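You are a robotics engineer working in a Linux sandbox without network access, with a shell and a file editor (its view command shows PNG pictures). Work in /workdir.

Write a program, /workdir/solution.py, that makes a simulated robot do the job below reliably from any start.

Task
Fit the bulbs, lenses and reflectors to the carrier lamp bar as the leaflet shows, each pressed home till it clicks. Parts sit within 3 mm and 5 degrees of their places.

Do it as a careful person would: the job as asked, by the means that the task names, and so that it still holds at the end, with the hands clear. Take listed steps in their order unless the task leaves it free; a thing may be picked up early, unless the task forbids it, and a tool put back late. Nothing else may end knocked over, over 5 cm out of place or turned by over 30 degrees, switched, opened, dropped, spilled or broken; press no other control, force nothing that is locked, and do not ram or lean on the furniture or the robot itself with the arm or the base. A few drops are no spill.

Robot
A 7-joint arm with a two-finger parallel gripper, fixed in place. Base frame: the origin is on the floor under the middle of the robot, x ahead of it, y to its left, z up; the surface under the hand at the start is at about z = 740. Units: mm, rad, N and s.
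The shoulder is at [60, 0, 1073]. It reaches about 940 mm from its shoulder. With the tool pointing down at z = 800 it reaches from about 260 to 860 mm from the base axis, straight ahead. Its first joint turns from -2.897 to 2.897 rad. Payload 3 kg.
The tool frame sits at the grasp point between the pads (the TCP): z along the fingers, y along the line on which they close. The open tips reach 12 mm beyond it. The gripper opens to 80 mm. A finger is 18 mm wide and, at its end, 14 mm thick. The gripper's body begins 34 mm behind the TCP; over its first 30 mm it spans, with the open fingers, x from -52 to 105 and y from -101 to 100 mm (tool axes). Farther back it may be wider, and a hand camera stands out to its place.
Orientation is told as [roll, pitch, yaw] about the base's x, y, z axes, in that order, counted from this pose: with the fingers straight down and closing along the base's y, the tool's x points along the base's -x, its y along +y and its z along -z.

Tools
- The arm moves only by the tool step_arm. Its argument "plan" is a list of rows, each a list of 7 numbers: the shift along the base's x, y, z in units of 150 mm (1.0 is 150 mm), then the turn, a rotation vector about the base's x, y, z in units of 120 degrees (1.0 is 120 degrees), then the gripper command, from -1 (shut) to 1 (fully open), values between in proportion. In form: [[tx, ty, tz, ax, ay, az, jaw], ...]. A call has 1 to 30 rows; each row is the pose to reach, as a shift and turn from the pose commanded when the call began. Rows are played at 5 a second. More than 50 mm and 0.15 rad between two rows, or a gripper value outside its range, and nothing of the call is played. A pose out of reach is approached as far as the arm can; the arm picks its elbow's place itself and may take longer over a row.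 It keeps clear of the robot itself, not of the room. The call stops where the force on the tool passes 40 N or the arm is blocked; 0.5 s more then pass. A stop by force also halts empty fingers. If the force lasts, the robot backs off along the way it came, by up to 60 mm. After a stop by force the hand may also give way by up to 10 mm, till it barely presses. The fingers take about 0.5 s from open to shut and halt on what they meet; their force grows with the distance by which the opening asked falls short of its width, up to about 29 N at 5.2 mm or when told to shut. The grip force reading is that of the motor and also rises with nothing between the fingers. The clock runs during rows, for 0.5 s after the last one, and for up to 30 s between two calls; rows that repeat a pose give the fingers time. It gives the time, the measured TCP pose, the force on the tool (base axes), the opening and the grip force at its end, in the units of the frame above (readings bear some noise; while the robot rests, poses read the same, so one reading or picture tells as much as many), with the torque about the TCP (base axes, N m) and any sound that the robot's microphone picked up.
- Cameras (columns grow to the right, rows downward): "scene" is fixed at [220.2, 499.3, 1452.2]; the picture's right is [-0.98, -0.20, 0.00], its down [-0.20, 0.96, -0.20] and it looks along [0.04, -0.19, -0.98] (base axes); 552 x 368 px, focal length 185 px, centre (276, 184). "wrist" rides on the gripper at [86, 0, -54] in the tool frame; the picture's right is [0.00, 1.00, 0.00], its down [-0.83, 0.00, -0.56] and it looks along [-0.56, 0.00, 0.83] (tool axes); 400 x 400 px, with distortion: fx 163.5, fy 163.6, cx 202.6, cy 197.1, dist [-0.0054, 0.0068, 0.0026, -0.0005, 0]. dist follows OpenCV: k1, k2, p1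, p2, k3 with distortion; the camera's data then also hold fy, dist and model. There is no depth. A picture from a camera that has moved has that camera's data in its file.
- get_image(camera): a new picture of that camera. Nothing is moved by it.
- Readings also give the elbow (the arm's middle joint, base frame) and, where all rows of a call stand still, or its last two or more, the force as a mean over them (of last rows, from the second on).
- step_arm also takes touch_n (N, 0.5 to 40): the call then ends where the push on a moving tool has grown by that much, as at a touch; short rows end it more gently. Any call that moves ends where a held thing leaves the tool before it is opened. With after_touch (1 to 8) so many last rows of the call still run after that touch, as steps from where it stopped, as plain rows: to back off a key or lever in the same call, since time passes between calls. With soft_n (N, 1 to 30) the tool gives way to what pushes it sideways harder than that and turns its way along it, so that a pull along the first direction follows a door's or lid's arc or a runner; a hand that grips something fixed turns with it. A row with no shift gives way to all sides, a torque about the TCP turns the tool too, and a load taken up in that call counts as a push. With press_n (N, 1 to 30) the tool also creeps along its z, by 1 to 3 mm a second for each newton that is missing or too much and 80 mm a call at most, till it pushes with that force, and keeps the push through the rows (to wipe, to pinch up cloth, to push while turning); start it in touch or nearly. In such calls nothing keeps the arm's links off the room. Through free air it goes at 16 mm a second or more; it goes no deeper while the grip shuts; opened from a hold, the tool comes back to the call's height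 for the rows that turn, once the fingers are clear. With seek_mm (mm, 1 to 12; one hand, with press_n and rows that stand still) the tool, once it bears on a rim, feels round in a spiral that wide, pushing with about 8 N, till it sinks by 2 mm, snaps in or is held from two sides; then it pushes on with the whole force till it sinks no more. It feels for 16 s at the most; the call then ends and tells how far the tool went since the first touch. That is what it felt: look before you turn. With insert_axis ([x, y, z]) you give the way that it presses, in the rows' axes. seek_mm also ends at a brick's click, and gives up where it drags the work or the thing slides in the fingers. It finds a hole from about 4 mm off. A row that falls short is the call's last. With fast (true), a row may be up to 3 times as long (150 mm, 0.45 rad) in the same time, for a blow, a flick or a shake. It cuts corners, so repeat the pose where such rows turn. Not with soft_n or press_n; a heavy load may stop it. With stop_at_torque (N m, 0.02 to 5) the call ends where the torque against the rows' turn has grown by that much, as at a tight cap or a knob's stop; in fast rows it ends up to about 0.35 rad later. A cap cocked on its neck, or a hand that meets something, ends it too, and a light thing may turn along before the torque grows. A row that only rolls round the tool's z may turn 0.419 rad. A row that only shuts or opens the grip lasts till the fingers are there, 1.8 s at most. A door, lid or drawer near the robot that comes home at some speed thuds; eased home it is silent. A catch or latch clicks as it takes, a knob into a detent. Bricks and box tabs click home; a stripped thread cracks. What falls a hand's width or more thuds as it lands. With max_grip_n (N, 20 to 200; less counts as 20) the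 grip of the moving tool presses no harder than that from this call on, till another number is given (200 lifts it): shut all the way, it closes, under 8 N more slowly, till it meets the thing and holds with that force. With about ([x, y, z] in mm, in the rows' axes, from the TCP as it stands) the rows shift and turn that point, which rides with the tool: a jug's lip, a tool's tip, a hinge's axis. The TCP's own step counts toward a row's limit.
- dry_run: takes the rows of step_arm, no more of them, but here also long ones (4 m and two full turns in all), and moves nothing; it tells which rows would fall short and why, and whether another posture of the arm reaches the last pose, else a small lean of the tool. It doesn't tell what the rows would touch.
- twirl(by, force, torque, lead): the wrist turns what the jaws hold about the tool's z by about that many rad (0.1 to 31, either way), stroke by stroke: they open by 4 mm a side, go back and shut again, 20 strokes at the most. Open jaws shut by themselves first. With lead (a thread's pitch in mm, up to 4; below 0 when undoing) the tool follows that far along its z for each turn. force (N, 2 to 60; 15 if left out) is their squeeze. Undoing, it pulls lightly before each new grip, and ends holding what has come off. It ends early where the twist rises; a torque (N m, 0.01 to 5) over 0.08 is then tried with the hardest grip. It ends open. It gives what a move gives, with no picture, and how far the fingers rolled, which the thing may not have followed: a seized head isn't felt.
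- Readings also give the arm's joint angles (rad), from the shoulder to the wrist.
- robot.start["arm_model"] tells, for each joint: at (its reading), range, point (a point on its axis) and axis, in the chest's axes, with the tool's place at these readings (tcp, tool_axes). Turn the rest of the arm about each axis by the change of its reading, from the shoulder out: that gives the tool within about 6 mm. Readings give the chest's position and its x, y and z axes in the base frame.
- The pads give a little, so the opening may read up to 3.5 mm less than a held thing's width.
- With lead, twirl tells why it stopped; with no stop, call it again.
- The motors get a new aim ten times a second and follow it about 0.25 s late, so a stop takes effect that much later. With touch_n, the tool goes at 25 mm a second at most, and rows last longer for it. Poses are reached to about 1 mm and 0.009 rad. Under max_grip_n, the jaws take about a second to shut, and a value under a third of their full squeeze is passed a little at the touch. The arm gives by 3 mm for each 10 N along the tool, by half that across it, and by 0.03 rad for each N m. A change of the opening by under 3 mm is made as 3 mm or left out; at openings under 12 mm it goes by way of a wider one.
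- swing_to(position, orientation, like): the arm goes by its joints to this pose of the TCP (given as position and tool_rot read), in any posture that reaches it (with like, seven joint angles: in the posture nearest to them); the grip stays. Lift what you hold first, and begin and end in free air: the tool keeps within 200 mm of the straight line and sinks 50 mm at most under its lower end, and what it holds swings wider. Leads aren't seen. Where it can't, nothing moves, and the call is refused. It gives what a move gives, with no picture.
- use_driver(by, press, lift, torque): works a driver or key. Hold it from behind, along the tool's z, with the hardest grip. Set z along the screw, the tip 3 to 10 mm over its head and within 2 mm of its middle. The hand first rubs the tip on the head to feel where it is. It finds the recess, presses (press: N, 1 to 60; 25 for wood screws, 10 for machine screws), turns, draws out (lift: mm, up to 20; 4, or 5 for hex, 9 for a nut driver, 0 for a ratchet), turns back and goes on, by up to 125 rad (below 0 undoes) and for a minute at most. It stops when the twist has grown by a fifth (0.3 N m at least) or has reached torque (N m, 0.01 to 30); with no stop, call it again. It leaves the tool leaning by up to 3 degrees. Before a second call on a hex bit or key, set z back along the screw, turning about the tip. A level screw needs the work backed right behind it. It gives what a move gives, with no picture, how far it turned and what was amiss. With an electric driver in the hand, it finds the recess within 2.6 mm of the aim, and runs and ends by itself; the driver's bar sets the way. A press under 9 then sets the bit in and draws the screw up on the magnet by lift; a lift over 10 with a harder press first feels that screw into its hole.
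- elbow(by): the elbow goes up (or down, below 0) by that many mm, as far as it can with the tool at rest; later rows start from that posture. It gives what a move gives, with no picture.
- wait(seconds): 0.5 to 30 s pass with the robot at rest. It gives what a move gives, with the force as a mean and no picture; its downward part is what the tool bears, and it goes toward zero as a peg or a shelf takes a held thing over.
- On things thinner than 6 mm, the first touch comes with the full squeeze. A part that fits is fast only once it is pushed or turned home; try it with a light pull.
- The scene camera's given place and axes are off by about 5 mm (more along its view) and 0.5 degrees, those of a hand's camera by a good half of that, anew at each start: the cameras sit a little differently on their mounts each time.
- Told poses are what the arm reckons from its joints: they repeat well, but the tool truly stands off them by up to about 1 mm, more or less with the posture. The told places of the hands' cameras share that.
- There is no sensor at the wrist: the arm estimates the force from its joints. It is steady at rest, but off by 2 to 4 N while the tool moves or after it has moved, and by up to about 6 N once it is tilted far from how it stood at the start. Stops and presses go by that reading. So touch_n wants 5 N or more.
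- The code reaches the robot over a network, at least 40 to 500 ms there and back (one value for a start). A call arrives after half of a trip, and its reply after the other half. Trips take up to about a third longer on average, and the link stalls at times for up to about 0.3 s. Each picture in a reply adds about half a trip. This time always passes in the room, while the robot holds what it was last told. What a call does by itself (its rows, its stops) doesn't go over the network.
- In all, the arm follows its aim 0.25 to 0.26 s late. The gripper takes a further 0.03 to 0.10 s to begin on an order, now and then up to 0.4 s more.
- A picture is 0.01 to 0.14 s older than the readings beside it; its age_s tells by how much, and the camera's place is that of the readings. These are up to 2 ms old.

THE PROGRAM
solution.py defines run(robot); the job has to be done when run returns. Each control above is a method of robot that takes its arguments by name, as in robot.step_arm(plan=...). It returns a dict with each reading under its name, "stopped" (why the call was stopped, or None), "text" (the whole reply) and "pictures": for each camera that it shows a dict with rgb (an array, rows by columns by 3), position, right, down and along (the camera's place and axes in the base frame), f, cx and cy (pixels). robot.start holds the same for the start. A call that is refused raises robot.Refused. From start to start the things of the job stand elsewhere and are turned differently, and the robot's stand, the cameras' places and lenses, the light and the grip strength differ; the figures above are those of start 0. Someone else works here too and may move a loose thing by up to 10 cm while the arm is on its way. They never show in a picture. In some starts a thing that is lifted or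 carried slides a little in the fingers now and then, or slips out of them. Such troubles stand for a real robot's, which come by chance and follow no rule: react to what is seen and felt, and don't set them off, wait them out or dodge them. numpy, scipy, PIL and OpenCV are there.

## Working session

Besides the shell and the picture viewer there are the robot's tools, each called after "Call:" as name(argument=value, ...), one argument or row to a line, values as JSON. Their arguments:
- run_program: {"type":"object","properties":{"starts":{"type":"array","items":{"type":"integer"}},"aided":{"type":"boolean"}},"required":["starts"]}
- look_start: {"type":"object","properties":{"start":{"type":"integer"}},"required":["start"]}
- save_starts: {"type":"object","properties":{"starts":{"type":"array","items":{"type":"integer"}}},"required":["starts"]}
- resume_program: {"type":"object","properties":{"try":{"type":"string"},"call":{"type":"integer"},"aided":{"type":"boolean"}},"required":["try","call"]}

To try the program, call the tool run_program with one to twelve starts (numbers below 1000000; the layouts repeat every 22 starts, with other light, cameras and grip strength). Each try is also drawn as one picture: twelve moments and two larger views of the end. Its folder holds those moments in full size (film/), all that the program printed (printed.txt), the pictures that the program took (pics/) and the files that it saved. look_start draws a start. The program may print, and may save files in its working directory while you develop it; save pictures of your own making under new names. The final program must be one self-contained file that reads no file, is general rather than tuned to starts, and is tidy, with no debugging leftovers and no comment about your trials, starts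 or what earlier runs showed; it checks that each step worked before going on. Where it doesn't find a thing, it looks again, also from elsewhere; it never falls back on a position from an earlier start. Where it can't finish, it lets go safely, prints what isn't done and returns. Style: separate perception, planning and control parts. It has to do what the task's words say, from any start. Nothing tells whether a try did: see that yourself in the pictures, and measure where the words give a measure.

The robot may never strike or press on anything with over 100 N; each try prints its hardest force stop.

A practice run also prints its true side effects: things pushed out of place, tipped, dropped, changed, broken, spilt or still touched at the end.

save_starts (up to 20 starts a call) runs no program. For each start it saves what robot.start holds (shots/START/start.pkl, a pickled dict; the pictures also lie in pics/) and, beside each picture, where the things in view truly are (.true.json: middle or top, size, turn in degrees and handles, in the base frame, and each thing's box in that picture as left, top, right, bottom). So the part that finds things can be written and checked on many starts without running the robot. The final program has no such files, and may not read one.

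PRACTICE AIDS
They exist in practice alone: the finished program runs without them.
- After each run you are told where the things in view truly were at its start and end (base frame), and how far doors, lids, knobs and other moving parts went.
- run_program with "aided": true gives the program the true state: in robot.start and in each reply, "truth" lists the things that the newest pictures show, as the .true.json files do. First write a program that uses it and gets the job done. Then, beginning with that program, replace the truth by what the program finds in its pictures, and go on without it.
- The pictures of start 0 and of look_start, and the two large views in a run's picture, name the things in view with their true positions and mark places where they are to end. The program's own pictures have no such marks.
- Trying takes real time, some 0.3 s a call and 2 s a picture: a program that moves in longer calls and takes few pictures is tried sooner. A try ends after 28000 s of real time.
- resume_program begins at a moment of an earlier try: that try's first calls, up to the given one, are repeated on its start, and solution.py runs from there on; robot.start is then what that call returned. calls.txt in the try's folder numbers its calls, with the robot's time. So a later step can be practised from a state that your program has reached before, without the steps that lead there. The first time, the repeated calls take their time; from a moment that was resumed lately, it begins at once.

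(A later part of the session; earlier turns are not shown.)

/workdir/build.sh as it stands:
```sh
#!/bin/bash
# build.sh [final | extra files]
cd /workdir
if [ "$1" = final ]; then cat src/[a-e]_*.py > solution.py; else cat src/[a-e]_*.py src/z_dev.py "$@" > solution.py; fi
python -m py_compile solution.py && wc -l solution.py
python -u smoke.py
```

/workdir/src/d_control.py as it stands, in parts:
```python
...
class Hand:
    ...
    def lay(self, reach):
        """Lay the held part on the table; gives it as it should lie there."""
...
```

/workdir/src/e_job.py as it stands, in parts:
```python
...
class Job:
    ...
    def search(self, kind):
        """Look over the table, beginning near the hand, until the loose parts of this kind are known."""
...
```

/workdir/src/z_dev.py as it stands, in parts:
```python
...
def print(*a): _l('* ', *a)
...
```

Call:
run_program(
  starts=[153,154,155,156,157,158,159,160,161,162,163,164],
)

```text
start 153: the program ran to its end; ended at 1124 s after 560 calls; force stops 2, the hardest at 40 N; side effects: none; picture: runs/031_start153/film.png
truly, at the start (base frame, mm): carrier lamp bar middle [416.0, 483.0, 759.0], turned -44.0 degrees; small bulb middle [529.0, 259.0, 747.0], turned 50.0 degrees; large bulb middle [667.0, 371.0, 749.0], turned -52.0 degrees; amber bulb middle [480.0, 204.0, 750.0], turned 129.0 degrees; small bulb middle [423.0, 588.0, 747.0], turned -33.0 degrees; large bulb middle [459.0, 330.0, 749.0], turned 46.0 degrees; amber bulb middle [268.0, 507.0, 749.0], turned 107.0 degrees; round reflector middle [138.0, 778.0, 746.0], turned 169.0 degrees; red lens middle [163.0, 582.0, 765.0], turned -69.0 degrees; amber lens middle [140.0, 462.0, 765.0], turned 48.0 degrees; round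 reflector middle [577.0, 56.0, 746.0], turned 139.0 degrees; red lens middle [607.0, 163.0, 765.0], turned -82.0 degrees; amber lens middle [732.0, 227.0, 765.0], turned 142.0 degrees; bulb block middle [426.0, 285.0, 747.0], turned -45.0 degrees; bulb block middle [285.0, 426.0, 747.0], turned -45.0 degrees
truly, at the end (base frame, mm): carrier lamp bar middle [416.0, 483.0, 759.0], turned -44.0 degrees; round reflector middle [347.0, 550.0, 770.0], turned 110.0 degrees; red lens middle [291.0, 604.0, 789.0], turned -44.0 degrees; amber lens middle [233.0, 661.0, 789.0], turned 136.0 degrees; round reflector middle [485.0, 416.0, 770.0], turned -87.0 degrees; red lens middle [541.0, 362.0, 789.0], turned -44.0 degrees; amber lens middle [599.0, 306.0, 789.0], turned 136.0 degrees; leaflet middle [633.0, 607.0, 873.0], turned -45.0 degrees; bulb block middle [285.0, 426.0, 747.0], turned -45.0 degrees; bulb block middle [426.0, 285.0, 747.0], turned -45.0 degrees
left amber bulb: the amber bulb is not where it was
All parts are fitted and clicked home.

start 154: the program ran to its end; ended at 991 s after 590 calls; force stops 0; side effects: none; picture: runs/031_start154/film.png
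truly, at the start (base frame, mm): carrier lamp bar middle [306.0, 518.0, 759.0], turned -45.0 degrees; small bulb middle [248.0, 470.0, 747.0], turned 145.0 degrees; large bulb middle [489.0, 460.0, 749.0], turned 68.0 degrees; amber bulb middle [255.0, 696.0, 750.0], turned -8.0 degrees; small bulb middle [381.0, 555.0, 747.0], turned 21.0 degrees; large bulb middle [74.0, 454.0, 749.0], turned 174.0 degrees; amber bulb middle [553.0, 427.0, 749.0], turned 74.0 degrees; round reflector middle [3.0, 791.0, 746.0], turned -26.0 degrees; red lens middle [-68.0, 696.0, 765.0], turned 37.0 degrees; amber lens middle [181.0, 847.0, 765.0], turned -119.0 degrees; round reflector middle [429.0, 196.0, 746.0], turned -117.0 degrees; red lens middle [692.0, 252.0, 765.0], turned 73.0 degrees; amber lens middle [685.0, 490.0, 765.0], turned -8.0 degrees; bulb block middle [285.0, 356.0, 747.0], turned -45.0 degrees
truly, at the end (base frame, mm): carrier lamp bar middle [306.0, 518.0, 759.0], turned -45.0 degrees; round reflector middle [238.0, 586.0, 770.0], turned -87.0 degrees; red lens middle [183.0, 641.0, 789.0], turned 135.0 degrees; amber lens middle [126.0, 699.0, 789.0], turned 135.0 degrees; round reflector middle [374.0, 451.0, 770.0], turned -12.0 degrees; red lens middle [429.0, 395.0, 789.0], turned 135.0 degrees; amber lens middle [487.0, 338.0, 789.0], turned -45.0 degrees; leaflet middle [451.0, 704.0, 873.0], turned -48.0 degrees; bulb block middle [144.0, 497.0, 747.0], turned -45.0 degrees; bulb block middle [285.0, 356.0, 747.0], turned -45.0 degrees
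right small bulb: the small bulb is not between the fingers
All parts are fitted and clicked home.

start 155: the program ran to its end; ended at 868 s after 562 calls; force stops 0; side effects: none; picture: runs/031_start155/film.png
truly, at the start (base frame, mm): carrier lamp bar middle [398.0, 496.0, 759.0], turned 136.0 degrees; small bulb middle [149.0, 411.0, 747.0], turned -115.0 degrees; large bulb middle [198.0, 322.0, 749.0], turned -106.0 degrees; amber bulb middle [264.0, 489.0, 749.0], turned 155.0 degrees; small bulb middle [433.0, 298.0, 747.0], turned 75.0 degrees; large bulb middle [409.0, 350.0, 749.0], turned -118.0 degrees; amber bulb middle [416.0, 109.0, 749.0], turned -149.0 degrees; round reflector middle [237.0, 844.0, 746.0], turned -47.0 degrees; red lens middle [99.0, 512.0, 765.0], turned -112.0 degrees; amber lens middle [88.0, 673.0, 765.0], turned -121.0 degrees; round reflector middle [614.0, 172.0, 746.0], turned -162.0 degrees; red lens middle [589.0, 39.0, 765.0], turned -127.0 degrees; amber lens middle [772.0, 199.0, 765.0], turned -67.0 degrees; bulb block middle [356.0, 285.0, 747.0], turned -45.0 degrees; bulb block middle [214.0, 426.0, 747.0], turned -45.0 degrees; leaflet middle [580.0, 638.0, 873.0], turned -58.0 degrees
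truly, at the end (base frame, mm): carrier lamp bar middle [398.0, 496.0, 759.0], turned 136.0 degrees; round reflector middle [328.0, 562.0, 770.0], turned -110.0 degrees; red lens middle [272.0, 616.0, 789.0], turned -44.0 degrees; amber lens middle [213.0, 672.0, 789.0], turned -43.0 degrees; round reflector middle [467.0, 430.0, 770.0], turned -71.0 degrees; red lens middle [524.0, 376.0, 789.0], turned -44.0 degrees; amber lens middle [582.0, 320.0, 789.0], turned -44.0 degrees; leaflet middle [580.0, 638.0, 873.0], turned -58.0 degrees; bulb block middle [214.0, 426.0, 747.0], turned -45.0 degrees; bulb block middle [356.0, 285.0, 747.0], turned -45.0 degrees
All parts are fitted and clicked home.

start 156: the program ran to its end; ended at 850 s after 525 calls; force stops 0; side effects: none; picture: runs/031_start156/film.png
truly, at the start (base frame, mm): carrier lamp bar middle [382.0, 533.0, 759.0], turned -48.0 degrees; small bulb middle [253.0, 299.0, 747.0], turned -25.0 degrees; large bulb middle [161.0, 561.0, 749.0], turned 150.0 degrees; amber bulb middle [350.0, 374.0, 749.0], turned -125.0 degrees; small bulb middle [197.0, 334.0, 747.0], turned -31.0 degrees; large bulb middle [575.0, 144.0, 749.0], turned -8.0 degrees; amber bulb middle [323.0, 449.0, 749.0], turned 45.0 degrees; round reflector middle [76.0, 433.0, 746.0], turned 4.0 degrees; red lens middle [-22.0, 614.0, 765.0], turned 56.0 degrees; amber lens middle [29.0, 713.0, 765.0], turned 69.0 degrees; round reflector middle [551.0, -1.0, 746.0], turned -24.0 degrees; red lens middle [529.0, 227.0, 765.0], turned 128.0 degrees; amber lens middle [657.0, 218.0, 765.0], turned -132.0 degrees; bulb block middle [214.0, 426.0, 747.0], turned -45.0 degrees
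truly, at the end (base frame, mm): carrier lamp bar middle [381.0, 532.0, 759.0], turned -49.0 degrees; round reflector middle [318.0, 604.0, 770.0], turned 164.0 degrees; red lens middle [266.0, 663.0, 789.0], turned 131.0 degrees; amber lens middle [212.0, 724.0, 789.0], turned 131.0 degrees; round reflector middle [445.0, 461.0, 770.0], turned 107.0 degrees; red lens middle [496.0, 402.0, 789.0], turned 131.0 degrees; amber lens middle [550.0, 341.0, 789.0], turned -49.0 degrees; leaflet middle [588.0, 629.0, 873.0], turned -52.0 degrees; bulb block middle [214.0, 426.0, 747.0], turned -45.0 degrees; bulb block middle [356.0, 285.0, 747.0], turned -45.0 degrees
All parts are fitted and clicked home.

start 157: the program ran to its end; ended at 970 s after 570 calls; force stops 1, the hardest at 40 N; side effects: none; picture: runs/031_start157/film.png
truly, at the start (base frame, mm): carrier lamp bar middle [558.0, 483.0, 759.0], turned -44.0 degrees; small bulb middle [438.0, 735.0, 747.0], turned 71.0 degrees; large bulb middle [497.0, 260.0, 749.0], turned -81.0 degrees; amber bulb middle [294.0, 638.0, 749.0], turned -147.0 degrees; amber bulb middle [698.0, 148.0, 749.0], turned -137.0 degrees; round reflector middle [348.0, 814.0, 746.0], turned 15.0 degrees; red lens middle [266.0, 546.0, 765.0], turned 159.0 degrees; amber lens middle [207.0, 697.0, 765.0], turned 105.0 degrees; round reflector middle [599.0, 177.0, 746.0], turned -180.0 degrees; red lens middle [822.0, 379.0, 765.0], turned 134.0 degrees; amber lens middle [814.0, 231.0, 765.0], turned -100.0 degrees
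truly, at the end (base frame, mm): carrier lamp bar middle [558.0, 483.0, 759.0], turned -44.0 degrees; round reflector middle [490.0, 550.0, 770.0], turned -65.0 degrees; red lens middle [434.0, 605.0, 789.0], turned 136.0 degrees; amber lens middle [376.0, 662.0, 789.0], turned 136.0 degrees; round reflector middle [627.0, 416.0, 770.0], turned -59.0 degrees; red lens middle [683.0, 361.0, 789.0], turned 135.0 degrees; amber lens middle [741.0, 305.0, 789.0], turned -44.0 degrees; bulb block middle [532.0, 320.0, 747.0], turned -45.0 degrees; bulb block middle [391.0, 462.0, 747.0], turned -45.0 degrees; leaflet middle [720.0, 701.0, 873.0], turned -49.0 degrees
All parts are fitted and clicked home.

start 158: the program ran to its end; ended at 915 s after 503 calls; force stops 0; side effects: none; picture: runs/031_start158/film.png
truly, at the start (base frame, mm): carrier lamp bar middle [561.0, 336.0, 759.0], turned -45.0 degrees; small bulb middle [157.0, 591.0, 747.0], turned -47.0 degrees; large bulb middle [377.0, 415.0, 749.0], turned -77.0 degrees; amber bulb middle [661.0, 111.0, 749.0], turned -109.0 degrees; small bulb middle [815.0, 94.0, 747.0], turned 14.0 degrees; large bulb middle [384.0, 217.0, 749.0], turned -138.0 degrees; amber bulb middle [617.0, 392.0, 749.0], turned -72.0 degrees; round reflector middle [470.0, 612.0, 746.0], turned 93.0 degrees; red lens middle [254.0, 416.0, 765.0], turned 20.0 degrees; amber lens middle [182.0, 485.0, 765.0], turned 142.0 degrees; round reflector middle [854.0, 35.0, 746.0], turned 79.0 degrees; red lens middle [736.0, -22.0, 765.0], turned -127.0 degrees; amber lens middle [649.0, 17.0, 765.0], turned -6.0 degrees; bulb block middle [391.0, 320.0, 747.0], turned -45.0 degrees; bulb block middle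 [532.0, 179.0, 747.0], turned -45.0 degrees
truly, at the end (base frame, mm): carrier lamp bar middle [561.0, 336.0, 759.0], turned -45.0 degrees; round reflector middle [493.0, 404.0, 770.0], turned 32.0 degrees; red lens middle [438.0, 459.0, 789.0], turned -45.0 degrees; amber lens middle [381.0, 517.0, 789.0], turned 135.0 degrees; round reflector middle [629.0, 268.0, 770.0], turned 110.0 degrees; red lens middle [684.0, 213.0, 789.0], turned -45.0 degrees; amber lens middle [741.0, 155.0, 789.0], turned -45.0 degrees; leaflet middle [754.0, 471.0, 873.0], turned -40.0 degrees; bulb block middle [532.0, 179.0, 747.0], turned -45.0 degrees; bulb block middle [391.0, 320.0, 747.0], turned -45.0 degrees
All parts are fitted and clicked home.

start 159: the program ran to its end; ended at 961 s after 547 calls; force stops 0; side effects: none; picture: runs/031_start159/film.png
truly, at the start (base frame, mm): carrier lamp bar middle [534.0, 333.0, 759.0], turned -46.0 degrees; small bulb middle [382.0, 206.0, 747.0], turned -146.0 degrees; large bulb middle [307.0, 317.0, 749.0], turned -121.0 degrees; amber bulb middle [578.0, 482.0, 749.0], turned -120.0 degrees; small bulb middle [750.0, 223.0, 747.0], turned -19.0 degrees; large bulb middle [616.0, 399.0, 749.0], turned -46.0 degrees; amber bulb middle [526.0, 130.0, 749.0], turned 36.0 degrees; round reflector middle [435.0, 612.0, 746.0], turned 166.0 degrees; red lens middle [163.0, 576.0, 765.0], turned -4.0 degrees; amber lens middle [508.0, 524.0, 765.0], turned -64.0 degrees; round reflector middle [897.0, 239.0, 746.0], turned -29.0 degrees; red lens middle [678.0, -5.0, 765.0], turned -146.0 degrees; amber lens middle [783.0, 36.0, 765.0], turned 59.0 degrees; bulb block middle [391.0, 320.0,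 747.0], turned -45.0 degrees; bulb block middle [482.0, 151.0, 747.0], turned -64.0 degrees
truly, at the end (base frame, mm): carrier lamp bar middle [534.0, 332.0, 759.0], turned -46.0 degrees; round reflector middle [467.0, 401.0, 770.0], turned 105.0 degrees; red lens middle [413.0, 457.0, 789.0], turned -46.0 degrees; amber lens middle [356.0, 515.0, 789.0], turned -46.0 degrees; round reflector middle [601.0, 263.0, 770.0], turned -70.0 degrees; red lens middle [655.0, 207.0, 789.0], turned -46.0 degrees; amber lens middle [712.0, 149.0, 789.0], turned 134.0 degrees; leaflet middle [744.0, 533.0, 873.0], turned -48.0 degrees; bulb block middle [391.0, 320.0, 747.0], turned -45.0 degrees; bulb block middle [482.0, 151.0, 747.0], turned -64.0 degrees
All parts are fitted and clicked home.

start 160: the program ran to its end; ended at 878 s after 533 calls; force stops 0; side effects: none; picture: runs/031_start160/film.png
truly, at the start (base frame, mm): carrier lamp bar middle [481.0, 542.0, 759.0], turned -43.0 degrees; small bulb middle [325.0, 436.0, 747.0], turned 84.0 degrees; large bulb middle [637.0, 545.0, 749.0], turned -20.0 degrees; amber bulb middle [439.0, 313.0, 749.0], turned -132.0 degrees; small bulb middle [502.0, 641.0, 747.0], turned -85.0 degrees; large bulb middle [729.0, 284.0, 749.0], turned -117.0 degrees; amber bulb middle [413.0, 369.0, 749.0], turned -109.0 degrees; round reflector middle [166.0, 798.0, 746.0], turned 44.0 degrees; red lens middle [251.0, 601.0, 765.0], turned 68.0 degrees; amber lens middle [121.0, 667.0, 765.0], turned 44.0 degrees; round reflector middle [789.0, 387.0, 746.0], turned 55.0 degrees; red lens middle [594.0, 194.0, 765.0], turned 37.0 degrees; amber lens middle [764.0, 146.0, 765.0], turned 84.0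 degrees; bulb block middle [355.0, 497.0, 747.0], turned -45.0 degrees
truly, at the end (base frame, mm): carrier lamp bar middle [481.0, 542.0, 759.0], turned -43.0 degrees; round reflector middle [410.0, 607.0, 770.0], turned 158.0 degrees; red lens middle [353.0, 660.0, 789.0], turned 137.0 degrees; amber lens middle [294.0, 715.0, 789.0], turned 137.0 degrees; round reflector middle [551.0, 477.0, 770.0], turned -85.0 degrees; red lens middle [608.0, 423.0, 789.0], turned 137.0 degrees; amber lens middle [667.0, 368.0, 789.0], turned 137.0 degrees; bulb block middle [355.0, 497.0, 747.0], turned -45.0 degrees; bulb block middle [497.0, 356.0, 747.0], turned -45.0 degrees; leaflet middle [748.0, 651.0, 873.0], turned -47.0 degrees
All parts are fitted and clicked home.

start 161: the program ran to its end; ended at 953 s after 572 calls; force stops 0; side effects: none; picture: runs/031_start161/film.png
truly, at the start (base frame, mm): carrier lamp bar middle [377.0, 448.0, 759.0], turned -45.0 degrees; small bulb middle [430.0, 538.0, 747.0], turned -86.0 degrees; large bulb middle [332.0, 385.0, 750.0], turned -43.0 degrees; amber bulb middle [147.0, 393.0, 749.0], turned -87.0 degrees; small bulb middle [367.0, 362.0, 747.0], turned 122.0 degrees; large bulb middle [479.0, 482.0, 749.0], turned 95.0 degrees; amber bulb middle [319.0, 240.0, 749.0], turned 109.0 degrees; round reflector middle [163.0, 786.0, 746.0], turned 119.0 degrees; red lens middle [18.0, 594.0, 765.0], turned 108.0 degrees; amber lens middle [-14.0, 772.0, 765.0], turned 64.0 degrees; round reflector middle [685.0, 245.0, 746.0], turned 53.0 degrees; red lens middle [427.0, 157.0, 765.0], turned -103.0 degrees; amber lens middle [673.0, 132.0, 765.0], turned 133.0 degrees; bulb block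 middle [214.0, 426.0, 747.0], turned -45.0 degrees; bulb block middle [356.0, 285.0, 747.0], turned -45.0 degrees
truly, at the end (base frame, mm): carrier lamp bar middle [377.0, 448.0, 759.0], turned -45.0 degrees; round reflector middle [309.0, 516.0, 770.0], turned 74.0 degrees; red lens middle [254.0, 571.0, 789.0], turned 135.0 degrees; amber lens middle [197.0, 628.0, 789.0], turned 135.0 degrees; round reflector middle [445.0, 380.0, 770.0], turned 158.0 degrees; red lens middle [500.0, 325.0, 789.0], turned -45.0 degrees; amber lens middle [557.0, 267.0, 789.0], turned 135.0 degrees; leaflet middle [593.0, 600.0, 873.0], turned -37.0 degrees; bulb block middle [356.0, 285.0, 747.0], turned -45.0 degrees; bulb block middle [214.0, 426.0, 747.0], turned -45.0 degrees
All parts are fitted and clicked home.

start 162: the program ran to its end; ended at 828 s after 529 calls; force stops 0; side effects: none; picture: runs/031_start162/film.png
truly, at the start (base frame, mm): carrier lamp bar middle [473.0, 335.0, 759.0], turned -44.0 degrees; small bulb middle [490.0, 429.0, 747.0], turned -126.0 degrees; large bulb middle [568.0, 363.0, 749.0], turned -106.0 degrees; amber bulb middle [436.0, 489.0, 749.0], turned -64.0 degrees; small bulb middle [339.0, 205.0, 747.0], turned 150.0 degrees; large bulb middle [679.0, 313.0, 749.0], turned -33.0 degrees; amber bulb middle [750.0, 293.0, 749.0], turned -99.0 degrees; round reflector middle [303.0, 670.0, 746.0], turned 12.0 degrees; red lens middle [138.0, 465.0, 765.0], turned 49.0 degrees; amber lens middle [166.0, 789.0, 765.0], turned 175.0 degrees; round reflector middle [594.0, 30.0, 746.0], turned 121.0 degrees; red lens middle [491.0, 84.0, 765.0], turned -22.0 degrees; amber lens middle [783.0, 104.0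, 765.0], turned -111.0 degrees; bulb block middle [426.0, 214.0, 747.0], turned -45.0 degrees; bulb block middle [285.0, 356.0, 747.0], turned -45.0 degrees
truly, at the end (base frame, mm): carrier lamp bar middle [473.0, 335.0, 759.0], turned -44.0 degrees; round reflector middle [404.0, 401.0, 770.0], turned 12.0 degrees; red lens middle [348.0, 455.0, 789.0], turned 136.0 degrees; amber lens middle [290.0, 512.0, 789.0], turned 136.0 degrees; round reflector middle [543.0, 268.0, 770.0], turned 78.0 degrees; red lens middle [599.0, 214.0, 789.0], turned -44.0 degrees; amber lens middle [657.0, 158.0, 789.0], turned -44.0 degrees; leaflet middle [604.0, 584.0, 873.0], turned -50.0 degrees; bulb block middle [426.0, 214.0, 747.0], turned -45.0 degrees; bulb block middle [285.0, 356.0, 747.0], turned -45.0 degrees
All parts are fitted and clicked home.

start 163: the program ran to its end; ended at 877 s after 541 calls; force stops 0; side effects: none; picture: runs/031_start163/film.png
truly, at the start (base frame, mm): carrier lamp bar middle [518.0, 377.0, 759.0], turned -45.0 degrees; small bulb middle [466.0, 326.0, 747.0], turned 95.0 degrees; large bulb middle [575.0, 459.0, 749.0], turned 157.0 degrees; amber bulb middle [499.0, 541.0, 749.0], turned -159.0 degrees; small bulb middle [794.0, 197.0, 747.0], turned -17.0 degrees; large bulb middle [438.0, 179.0, 749.0], turned -153.0 degrees; amber bulb middle [757.0, 256.0, 749.0], turned -68.0 degrees; round reflector middle [154.0, 647.0, 746.0], turned 59.0 degrees; red lens middle [258.0, 456.0, 765.0], turned -97.0 degrees; amber lens middle [353.0, 739.0, 765.0], turned -139.0 degrees; round reflector middle [670.0, 364.0, 746.0], turned 60.0 degrees; red lens middle [608.0, 108.0, 765.0], turned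 -64.0 degrees; amber lens middle [853.0, 72.0, 765.0], turned 168.0 degrees; bulb block middle [356.0, 356.0, 747.0], turned -45.0 degrees; bulb block middle [497.0, 214.0, 747.0], turned -45.0 degrees; leaflet middle [632.0, 618.0, 873.0], turned -44.0 degrees
truly, at the end (base frame, mm): carrier lamp bar middle [519.0, 377.0, 759.0], turned -45.0 degrees; round reflector middle [451.0, 445.0, 770.0], turned 119.0 degrees; red lens middle [396.0, 500.0, 789.0], turned -45.0 degrees; amber lens middle [338.0, 557.0, 789.0], turned 135.0 degrees; round reflector middle [586.0, 309.0, 770.0], turned -15.0 degrees; red lens middle [641.0, 254.0, 789.0], turned -45.0 degrees; amber lens middle [699.0, 197.0, 789.0], turned 135.0 degrees; leaflet middle [632.0, 618.0, 873.0], turned -44.0 degrees; bulb block middle [497.0, 214.0, 747.0], turned -45.0 degrees; bulb block middle [356.0, 356.0, 747.0], turned -45.0 degrees
left small bulb: the small bulb is not between the fingers
All parts are fitted and clicked home.

start 164: the program ran to its end; ended at 1242 s after 772 calls; force stops 0; side effects: none; picture: runs/031_start164/film.png
truly, at the start (base frame, mm): carrier lamp bar middle [683.0, -100.0, 759.0], turned -90.0 degrees; small bulb middle [766.0, 192.0, 747.0], turned -115.0 degrees; large bulb middle [491.0, -108.0, 749.0], turned 117.0 degrees; amber bulb middle [605.0, -5.0, 749.0], turned 91.0 degrees; small bulb middle [753.0, -135.0, 747.0], turned 34.0 degrees; large bulb middle [770.0, 22.0, 749.0], turned -168.0 degrees; amber bulb middle [801.0, -300.0, 749.0], turned -91.0 degrees; round reflector middle [485.0, 30.0, 746.0], turned -148.0 degrees; red lens middle [529.0, 224.0, 765.0], turned -87.0 degrees; amber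 lens middle [701.0, 303.0, 765.0], turned 53.0 degrees; round reflector middle [644.0, -457.0, 746.0], turned -95.0 degrees; red lens middle [475.0, -201.0, 765.0], turned -76.0 degrees; amber lens middle [888.0, -307.0, 765.0], turned -19.0 degrees; bulb block middle [553.0, 0.0, 747.0], turned -90.0 degrees; bulb block middle [553.0, -200.0, 747.0], turned -90.0 degrees
truly, at the end (base frame, mm): carrier lamp bar middle [684.0, -100.0, 759.0], turned -90.0 degrees; round reflector middle [684.0, -4.0, 770.0], turned -59.0 degrees; red lens middle [684.0, 74.0, 789.0], turned -90.0 degrees; amber lens middle [684.0, 155.0, 789.0], turned -90.0 degrees; round reflector middle [684.0, -196.0, 770.0], turned -39.0 degrees; red lens middle [684.0, -274.0, 789.0], turned -90.0 degrees; amber lens middle [684.0, -355.0, 789.0], turned 90.0 degrees; leaflet middle [904.0, -11.0, 873.0], turned -90.0 degrees; bulb block middle [553.0, -200.0, 747.0], turned -90.0 degrees; bulb block middle [553.0, 0.0, 747.0], turned -90.0 degrees
left amber lens: the amber lens did not click, -15.5 mm over its seat
left amber lens: no table was felt under the part
left amber lens: no table was felt under the part
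left amber lens: no table was felt under the part
left amber lens: no table was felt under the part
left amber lens: no table was felt under the part
left amber lens: no table was felt under the part
left amber lens: no table was felt under the part
left amber lens: the amber lens has slipped out of the fingers
All parts are fitted and clicked home.
```

View /workdir/runs/031_start164/film.png

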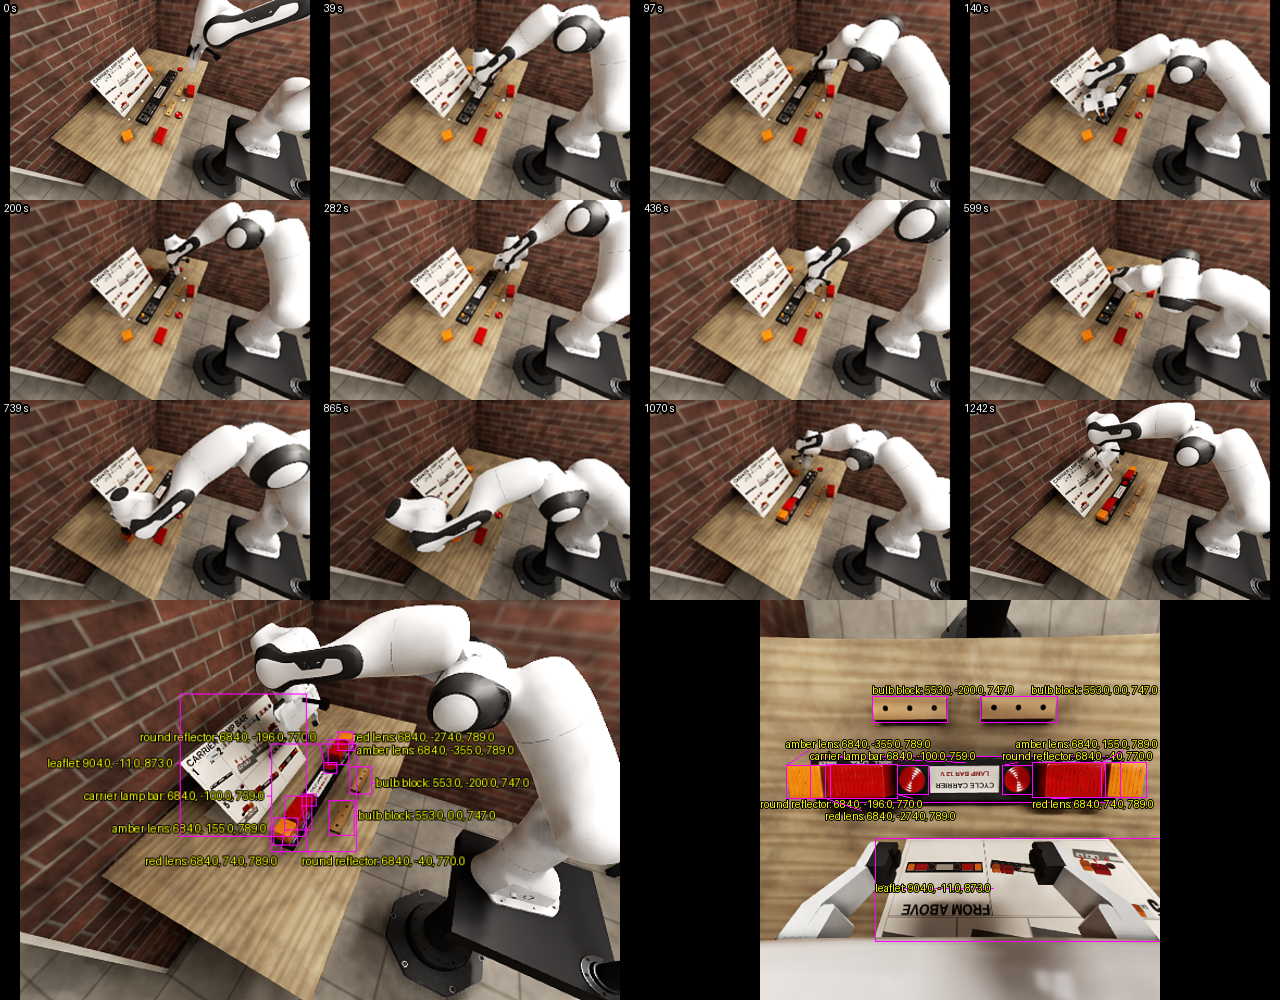

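```bash
cd /workdir; cp solution.py solution_v5_final.py; ls runs/031_start164 runs/031_start164/film; ls runs/031_start164/pics | tr '\n' ' ' | head -c 3000; echo; awk '{printf "%s:%s:%s ", $1,$2,substr($4,1,5)}' runs/031_start164/calls.txt | fold -w 220 | sed -n 30,52p
```

```text
runs/031_start164:
calls.txt
film
film.png
pics
printed.txt
solution.py

runs/031_start164/film:
00_0s.png
01_39s.png
02_97s.png
03_140s.png
04_200s.png
05_282s.png
06_436s.png
07_599s.png
08_739s.png
09_865s.png
10_1070s.png
11_1242s.png
000_scene.json 000_scene.png 000_wrist.json 000_wrist.png 003_wrist.json 003_wrist.png 007_wrist.json 007_wrist.png 010_wrist.json 010_wrist.png 014_wrist.json 014_wrist.png 018_wrist.json 018_wrist.png 022_wrist.json 022_wrist.png 025_wrist.json 025_wrist.png 029_wrist.json 029_wrist.png 032_wrist.json 032_wrist.png 045_wrist.json 045_wrist.png 049_wrist.json 049_wrist.png 052_wrist.json 052_wrist.png 056_wrist.json 056_wrist.png 061_wrist.json 061_wrist.png 084_wrist.json 084_wrist.png 090_wrist.json 090_wrist.png 120_wrist.json 120_wrist.png 123_wrist.json 123_wrist.png 128_wrist.json 128_wrist.png 148_wrist.json 148_wrist.png 153_wrist.json 153_wrist.png 180_wrist.json 180_wrist.png 185_wrist.json 185_wrist.png 189_wrist.json 189_wrist.png 211_wrist.json 211_wrist.png 216_wrist.json 216_wrist.png 243_wrist.json 243_wrist.png 247_wrist.json 247_wrist.png 252_wrist.json 252_wrist.png 268_wrist.json 268_wrist.png 274_wrist.json 274_wrist.png 301_wrist.json 301_wrist.png 305_wrist.json 305_wrist.png 309_wrist.json 309_wrist.png 327_wrist.json 327_wrist.png 331_wrist.json 331_wrist.png 362_wrist.json 362_wrist.png 365_wrist.json 365_wrist.png 370_wrist.json 370_wrist.png 388_wrist.json 388_wrist.png 394_wrist.json 394_wrist.png 425_wrist.json 425_wrist.png 428_wrist.json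 428_wrist.png 432_wrist.json 432_wrist.png 499_wrist.json 499_wrist.png 502_wrist.json 502_wrist.png 505_wrist.json 505_wrist.png 508_wrist.json 508_wrist.png 511_wrist.json 511_wrist.png 514_wrist.json 514_wrist.png 517_wrist.json 517_wrist.png 536_wrist.json 536_wrist.png 539_wrist.json 539_wrist.png 542_wrist.json 542_wrist.png 545_wrist.json 545_wrist.png 549_wrist.json 549_wrist.png 552_wrist.json 552_wrist.png 572_wrist.json 572_wrist.png 576_wrist.json 576_wrist.png 579_wrist.json 579_wrist.png 582_wrist.json 582_wrist.png 585_wrist.json 585_wrist.png 588_wrist.json 588_wrist.png 591_wrist.json 591_wrist.png 594_wrist.json 594_wrist.png 598_wrist.json 598_wrist.png 621_wrist.json 621_wrist.png 624_wrist.json 624_wrist.png 628_wrist.json 628_wrist.png 653_wrist.json 653_wrist.png 656_wrist.json 656_wrist.png 660_wrist.json 660_wrist.png 685_wrist.json 685_wrist.png 689_wrist.json 689_wrist.png 694_wrist.json 694_wrist.png 704_wrist.json 704_wrist.png 707_wrist.json 707_wrist.png 711_wrist.json 711_wrist.png 714_wrist.json 714_wrist.png 719_wrist.json 719_wrist.png 722_wrist.json 722_wrist.png 726_wrist.json 726_wrist.png 742_wrist.json 742_wrist.png 746_wrist.json 746_wrist.png 773_wrist.json 773_wrist.png 776_wrist.json 776_wrist.png 780_wrist.json 780_wrist.png 799_wrist.json 799_wrist.png 802_wrist.json 802_wrist.png 806_wrist.json 806_wrist.png 831_wrist.json 831_wrist.png 
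8.4:swing 414:672.2:step_ 415:676.4:step_ 416:678.2:step_ 417:679.1:swing 418:682.2:step_ 419:686.6:step_ 420:688.3:step_ 421:689.2:swing 422:692.2:step_ 423:696.5:step_ 424:698.3:step_ 425:699.1:swing 426:702.1:step_ 42
7:706.5:step_ 428:708.2:step_ 429:709.1:swing 430:712.1:step_ 431:716.4:step_ 432:718.2:step_ 433:719.1:swing 434:722.2:step_ 435:726.4:step_ 436:728.1:step_ 437:729.0:swing 438:732.2:step_ 439:736.5:step_ 440:738.3:step
_ 441:739.2:swing 442:742.5:step_ 443:743.5:step_ 444:745.0:step_ 445:746.6:swing 446:747.9:step_ 447:749.0:wait 448:749.0:get_i 449:750.3:swing 450:751.4:wait 451:751.4:get_i 452:755.4:swing 453:756.5:wait 454:756.5:get
_i 455:759.4:swing 456:760.4:wait 457:760.5:get_i 458:763.7:swing 459:764.7:wait 460:764.8:get_i 461:767.4:swing 462:768.5:wait 463:768.5:get_i 464:773.9:swing 465:774.9:wait 466:775.0:get_i 467:780.0:swing 468:780.9:ste
p_ 469:784.5:step_ 470:785.4:step_ 471:786.4:step_ 472:787.3:step_ 473:789.0:step_ 474:790.5:step_ 475:794.0:swing 476:797.3:step_ 477:800.5:step_ 478:802.0:step_ 479:803.2:step_ 480:804.7:step_ 481:806.3:swing 482:807.5
:step_ 483:808.5:wait 484:808.6:get_i 485:809.8:swing 486:810.9:wait 487:810.9:get_i 488:812.7:swing 489:813.8:wait 490:813.8:get_i 491:816.7:swing 492:817.8:wait 493:817.9:get_i 494:821.0:swing 495:822.1:wait 496:822.2:
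get_i 497:824.9:swing 498:825.9:wait 499:826.0:get_i 500:830.6:swing 501:831.5:step_ 502:835.2:step_ 503:836.1:step_ 504:837.1:step_ 505:838.0:step_ 506:839.0:step_ 507:840.6:step_ 508:842.4:step_ 509:844.5:swing 510:846
.4:swing 511:849.8:step_ 512:853.1:step_ 513:854.5:step_ 514:855.7:step_ 515:857.2:step_ 516:860.8:swing 517:861.9:step_ 518:863.0:wait 519:863.0:get_i 520:864.2:swing 521:865.3:wait 522:865.3:get_i 523:868.8:swing 524:8
69.8:wait 525:869.9:get_i 526:872.8:swing 527:873.8:wait 528:873.9:get_i 529:877.1:swing 530:878.1:wait 531:878.2:get_i 532:880.8:swing 533:881.9:wait 534:881.9:get_i 535:886.5:swing 536:887.5:wait 537:887.6:get_i 538:88
8.6:swing 539:889.8:wait 540:889.9:get_i 541:892.7:swing 542:893.6:step_ 543:894.7:wait 544:894.8:get_i 545:898.5:step_ 546:899.5:step_ 547:900.4:step_ 548:901.6:step_ 549:903.3:step_ 550:905.2:swing 551:907.9:step_ 552:
908.9:step_ 553:914.1:step_ 554:916.0:step_ 555:916.9:step_ 556:917.9:step_ 557:918.8:step_ 558:919.8:step_ 559:920.7:step_ 560:921.7:step_ 561:923.2:step_ 562:924.6:step_ 563:926.9:swing 564:928.1:step_ 565:929.1:wait 5
66:929.2:get_i 567:932.1:swing 568:933.1:wait 569:933.2:get_i 570:935.7:swing 571:936.6:step_ 572:937.7:wait 573:937.7:get_i 574:941.0:step_ 575:942.0:step_ 576:943.0:step_ 577:944.2:step_ 578:945.9:step_ 579:947.2:swing
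 580:948.5:swing 581:951.0:step_ 582:952.0:step_ 583:952.9:step_ 584:957.9:step_ 585:959.6:step_ 586:960.5:step_ 587:961.5:step_ 588:962.4:step_ 589:963.4:step_ 590:964.3:step_ 591:965.3:step_ 592:966.4:step_ 593:967.8:s
tep_ 594:970.3:swing 595:971.4:step_ 596:972.5:wait 597:972.5:get_i 598:975.7:swing 599:976.7:wait 600:976.8:get_i 601:978.5:swing 602:979.4:step_ 603:980.5:wait 604:980.5:get_i 605:983.7:step_ 606:986.1:step_ 607:987.5:
step_ 608:988.5:step_ 609:989.4:step_ 610:990.5:step_ 611:992.1:step_ 612:994.0:swing 613:995.9:swing 614:998.4:step_ 615:1003.5:step_ 616:1005.2:step_ 617:1006.1:step_ 618:1007.1:step_ 619:1008.0:step_ 620:1009.0:step_ 
621:1009.9:step_ 622:1010.9:step_ 623:1012.4:step_ 624:1013.7:step_ 625:1016.4:swing 626:1017.5:step_ 627:1018.6:wait 628:1018.6:get_i 629:1022.2:swing 630:1025.2:swing 631:1026.2:wait 632:1026.3:get_i 633:1029.3:swing 6
34:1030.9:swing 635:1032.2:step_ 636:1033.3:wait 637:1033.3:get_i 638:1036.2:step_ 639:1039.5:step_ 640:1040.8:step_ 641:1041.6:step_ 642:1044.9:step_ 643:1046.7:step_ 644:1048.6:swing 645:1049.9:step_ 646:1051.0:wait 64
7:1051.0:get_i 648:1052.4:swing 649:1053.5:wait 650:1053.5:get_i 651:1056.2:swing 652:1058.5:swing 653:1059.6:wait 654:1059.7:get_i 655:1062.5:swing 656:1063.5:wait 657:1063.6:get_i 658:1067.0:swing 659:1069.8:swing 660:
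1070.8:wait 661:1070.9:get_i 662:1071.9:swing 663:1073.0:wait 664:1073.0:get_i 665:1075.6:swing 666:1077.7:swing 667:1078.8:wait 668:1078.8:get_i 669:1082.1:step_ 670:1083.0:step_ 671:1084.2:step_ 672:1085.9:step_ 673:10
88.6:swing 674:1091.3:swing 675:1094.4:step_ 676:1097.4:step_ 677:1099.0:step_ 678:1099.9:step_ 679:1101.2:step_ 680:1104.1:swing 681:1106.7:swing 682:1107.9:step_ 683:1108.9:wait 684:1109.0:get_i 685:1110.9:swing 686:11
11.8:step_ 687:1112.9:wait 688:1112.9:get_i 689:1116.2:step_ 690:1117.1:step_ 691:1118.0:step_ 692:1119.0:step_ 693:1120.0:step_ 694:1121.6:step_ 695:1123.3:step_ 696:1125.1:swing 697:1126.8:swing 698:1129.6:step_ 699:11
30.5:step_ 700:1131.5:step_ 701:1136.7:step_ 702:1138.7:step_ 703:1139.7:step_ 704:1140.6:step_ 705:1141.6:step_ 706:1142.5:step_ 707:1143.5:step_ 708:1144.4:step_ 709:1145.6:step_ 710:1146.9:step_ 711:1149.2:swing 712:1
150.4:step_ 713:1151.4:wait 714:1151.5:get_i 715:1154.5:swing 716:1155.5:wait 717:1155.5:get_i 718:1157.7:swing 719:1158.7:step_ 720:1159.7:wait 721:1159.8:get_i 722:1163.0:step_ 723:1164.0:step_ 724:1165.3:step_ 725:116
```

```bash
cd /workdir && awk '$1>=360 && $1<=416 {printf "%s:%s:%s ", $1,$2,substr($4,1,5)}' runs/031_start164/calls.txt | fold -w 220; python - <<'E'
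import cv2,numpy as np
ims=[cv2.imread('/workdir/runs/031_start164/pics/%s_wrist.png'%n) for n in ('428','432','499','502','505','536')]
cv2.imwrite('/workdir/v/a.png',np.vstack([np.hstack(ims[:3]),np.hstack(ims[3:])]))
E
```

```text
360:588.9:swing 361:590.2:swing 362:591.9:step_ 363:592.9:step_ 364:593.8:step_ 365:598.8:step_ 366:600.7:step_ 367:601.6:step_ 368:602.6:step_ 369:603.5:step_ 370:604.5:step_ 371:605.4:step_ 372:607.0:step_ 373:608.3:st
ep_ 374:610.6:swing 375:612.6:swing 376:614.0:step_ 377:615.0:wait 378:615.1:get_i 379:617.8:swing 380:618.8:wait 381:618.9:get_i 382:620.8:swing 383:621.7:step_ 384:622.8:wait 385:622.8:get_i 386:626.0:step_ 387:627.0:s
tep_ 388:627.9:step_ 389:629.1:step_ 390:630.8:step_ 391:632.8:swing 392:634.3:step_ 393:635.5:step_ 394:636.5:step_ 395:638.2:step_ 396:639.1:step_ 397:642.4:step_ 398:645.4:step_ 399:648.0:step_ 400:650.6:step_ 401:654
.9:step_ 402:655.8:step_ 403:656.8:step_ 404:657.7:step_ 405:658.7:step_ 406:659.6:step_ 407:660.6:step_ 408:661.5:step_ 409:662.5:step_ 410:663.4:step_ 411:664.4:step_ 412:666.3:step_ 413:668.4:swing 414:672.2:step_ 415
:676.4:step_ 416:678.2:step_ 
```

View /workdir/v/a.png

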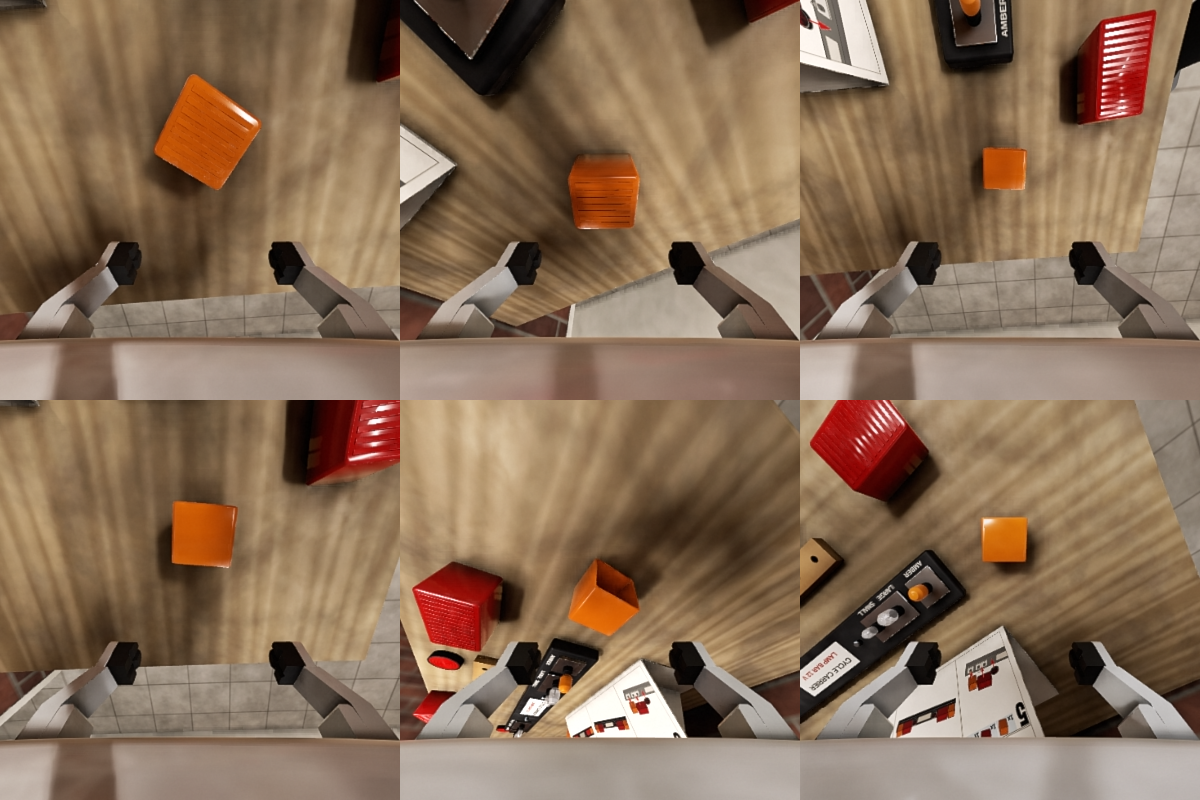

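```bash
cd /workdir && cat > solution.py <<'E'
import numpy as np
def run(robot):
    s = robot.start
    print('start', s['position'], s['tool_rot'], s['gripper_width'], s['grasp_force'], s['wrist_force'])
    r = robot.get_image(camera='wrist')
    for t in r.get('truth') or []:
        if 'amber' in t['name'] or 'carrier' in t['name']: print(t['name'], t['centre'], t['yaw'], t.get('tilt'))
E
```

```text
(no output)
```

Call:
resume_program(
  try="031_start164",
  call=390,
  aided=true,
)

```text
start 164: the program ran to its end; ended at 633 s after 1 calls; force stops 0; side effects: lb amber0 is still touched; picture: runs/032_start164/film.png
truly, at the start (base frame, mm): carrier lamp bar middle [683.0, -100.0, 759.0], turned -90.0 degrees; small bulb middle [766.0, 192.0, 747.0], turned -115.0 degrees; large bulb middle [491.0, -108.0, 749.0], turned 117.0 degrees; amber bulb middle [605.0, -5.0, 749.0], turned 91.0 degrees; small bulb middle [753.0, -135.0, 747.0], turned 34.0 degrees; large bulb middle [770.0, 22.0, 749.0], turned -168.0 degrees; amber bulb middle [801.0, -300.0, 749.0], turned -91.0 degrees; round reflector middle [485.0, 30.0, 746.0], turned -148.0 degrees; red lens middle [529.0, 224.0, 765.0], turned -87.0 degrees; amber lens middle [701.0, 303.0, 765.0], turned 53.0 degrees; round reflector middle [644.0, -457.0, 746.0], turned -95.0 degrees; red lens middle [475.0, -201.0, 765.0], turned -76.0 degrees; amber lens middle [888.0, -307.0, 765.0], turned -19.0 degrees; bulb block middle [553.0, 0.0, 747.0], turned -90.0 degrees; bulb block middle [553.0, -200.0, 747.0], turned -90.0 degrees
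truly, at the end (base frame, mm): carrier lamp bar middle [684.0, -100.0, 759.0], turned -90.0 degrees; round reflector middle [485.0, 30.0, 746.0], turned -148.0 degrees; red lens middle [529.0, 224.0, 765.0], turned -87.0 degrees; amber lens middle [701.0, 304.0, 812.0], turned 53.0 degrees; red lens middle [475.0, -201.0, 765.0], turned -76.0 degrees; amber lens middle [888.0, -307.0, 765.0], turned -19.0 degrees; leaflet middle [904.0, -11.0, 873.0], turned -90.0 degrees
start [700.2, 303.2, 845.9] [0.0, -0.002, 0.921] 52.8 32.4 [1.8, 0.4, -1.7]
carrier lamp bar [684.0, -100.0, 759.0] -90.0 0
amber bulb [683.0, 155.0, 789.0] -59.0 0
amber lens [701.0, 304.0, 812.0] 53.0 0
amber lens [888.0, -307.0, 765.0] -19.0 0
```

Call:
resume_program(
  try="031_start164",
  call=394,
  aided=true,
)

```text
start 164: the program ran to its end; ended at 638 s after 1 calls; force stops 0; side effects: lb amber0 is still touched; picture: runs/033_start164/film.png
truly, at the start (base frame, mm): carrier lamp bar middle [683.0, -100.0, 759.0], turned -90.0 degrees; small bulb middle [766.0, 192.0, 747.0], turned -115.0 degrees; large bulb middle [491.0, -108.0, 749.0], turned 117.0 degrees; amber bulb middle [605.0, -5.0, 749.0], turned 91.0 degrees; small bulb middle [753.0, -135.0, 747.0], turned 34.0 degrees; large bulb middle [770.0, 22.0, 749.0], turned -168.0 degrees; amber bulb middle [801.0, -300.0, 749.0], turned -91.0 degrees; round reflector middle [485.0, 30.0, 746.0], turned -148.0 degrees; red lens middle [529.0, 224.0, 765.0], turned -87.0 degrees; amber lens middle [701.0, 303.0, 765.0], turned 53.0 degrees; round reflector middle [644.0, -457.0, 746.0], turned -95.0 degrees; red lens middle [475.0, -201.0, 765.0], turned -76.0 degrees; amber lens middle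 [888.0, -307.0, 765.0], turned -19.0 degrees; bulb block middle [553.0, 0.0, 747.0], turned -90.0 degrees; bulb block middle [553.0, -200.0, 747.0], turned -90.0 degrees
truly, at the end (base frame, mm): carrier lamp bar middle [684.0, -100.0, 759.0], turned -90.0 degrees; small bulb middle [683.0, 52.0, 785.0], turned -81.0 degrees; amber bulb middle [683.0, 155.0, 789.0], turned -59.0 degrees; large bulb middle [683.0, 96.0, 789.0], turned -49.0 degrees; round reflector middle [485.0, 30.0, 746.0], turned -148.0 degrees; red lens middle [529.0, 224.0, 765.0], turned -87.0 degrees; amber lens middle [685.0, 179.0, 827.0], turned 90.0 degrees; red lens middle [475.0, -201.0, 765.0], turned -76.0 degrees; amber lens middle [888.0, -307.0, 765.0], turned -19.0 degrees; bulb block middle [553.0, 0.0, 747.0], turned -90.0 degrees; leaflet middle [904.0, -11.0, 873.0], turned -90.0 degrees; bulb block middle [553.0, -200.0, 747.0], turned -90.0 degrees
start [684.8, 155.7, 856.7] [0.002, -0.009, 1.569] 52.8 32.4 [0.8, 1.9, 1.1]
carrier lamp bar [684.0, -100.0, 759.0] -90.0 0
amber bulb [683.0, 155.0, 789.0] -59.0 0
amber lens [685.0, 179.0, 827.0] 90.0 54
amber lens [888.0, -307.0, 765.0] -19.0 0
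```

```bash
cd /workdir && export OMP_NUM_THREADS=1 OPENBLAS_NUM_THREADS=1; ./build.sh final; md5sum solution.py
python - <<'E'
import re,glob,collections,numpy as np
res=collections.defaultdict(list); lay=[]; early=[]
for d in sorted(glob.glob('runs/02[0349]_start*')+glob.glob('runs/030_*')+glob.glob('runs/018_*')):
    L=open(d+'/log.txt').read().split('\n')
    for i,l in enumerate(L):
        if l.startswith('= insert'):
            j=max(k for k in range(i) if L[k].startswith('> feel_down')); f=[x for x in L[j:i] if x.startswith('= felt')][0]
            res[l.split(' off')[0][9:]].append(float(f.split()[2]))
            seat=float(re.findall(r'[-\d.]+',L[j].split('[')[1])[2])
            t=max(k for k in range(j) if L[k].startswith('> travel'))
            low=[x for x in L[t:j] if "touch_n': 7" in x]
            z=float(re.search(r' p \[(.*?)\]',low[-1]).group(1).split(',')[2])
            if z-seat>19.5 or len(low)>1: early.append((d[5:],i,l[9:22],round(z-seat,1),len(low)))
        if l.startswith('> lay'):
            f=[x for x in L[i:i+30] if x.startswith('= felt')]
            if f: lay.append(float(f[0].split()[2]))
for k,v in res.items(): print(k,len(v),np.percentile(v,[0,5,50,95,100]).round(1))
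print('lay',len(lay),np.percentile(lay,[0,1,5,50,95,99,100]).round(1)); print(early)
E
grep -l "held lifted" runs/*/log.txt | wc -l; grep -h "held lifted .* lens" runs/*/log.txt | wc -l; ls runs/032_start164/pics; cat runs/032_start164/pics/*1_wrist.json | head -c 900
```

```text
2146 solution.py
smoke ok: swing_to
8e213013bea911c981f184323e6297a4  solution.py
amber bulb 144 [-0.8  0.7  1.6  4.4  8.8]
large bulb 143 [-0.7  0.9  1.7  3.6  7. ]
small bulb 143 [-3.5  0.7  1.6  6.9 11.7]
amber lens 142 [0.6 1.  1.3 1.9 6.5]
red lens 137 [ 0.5  1.   1.3  1.7 22.3]
reflector 137 [ 1.2  1.6  2.2  2.9 12.3]
lay 377 [-0.9 -0.6 -0.3  0.7  1.7  3.5  5.9]
[('029_start133', 707, 'red lens off ', 23.8, 2)]
67
297
439_wrist.json
439_wrist.pngcat: 'runs/032_start164/pics/*1_wrist.json': No such file or directory
```

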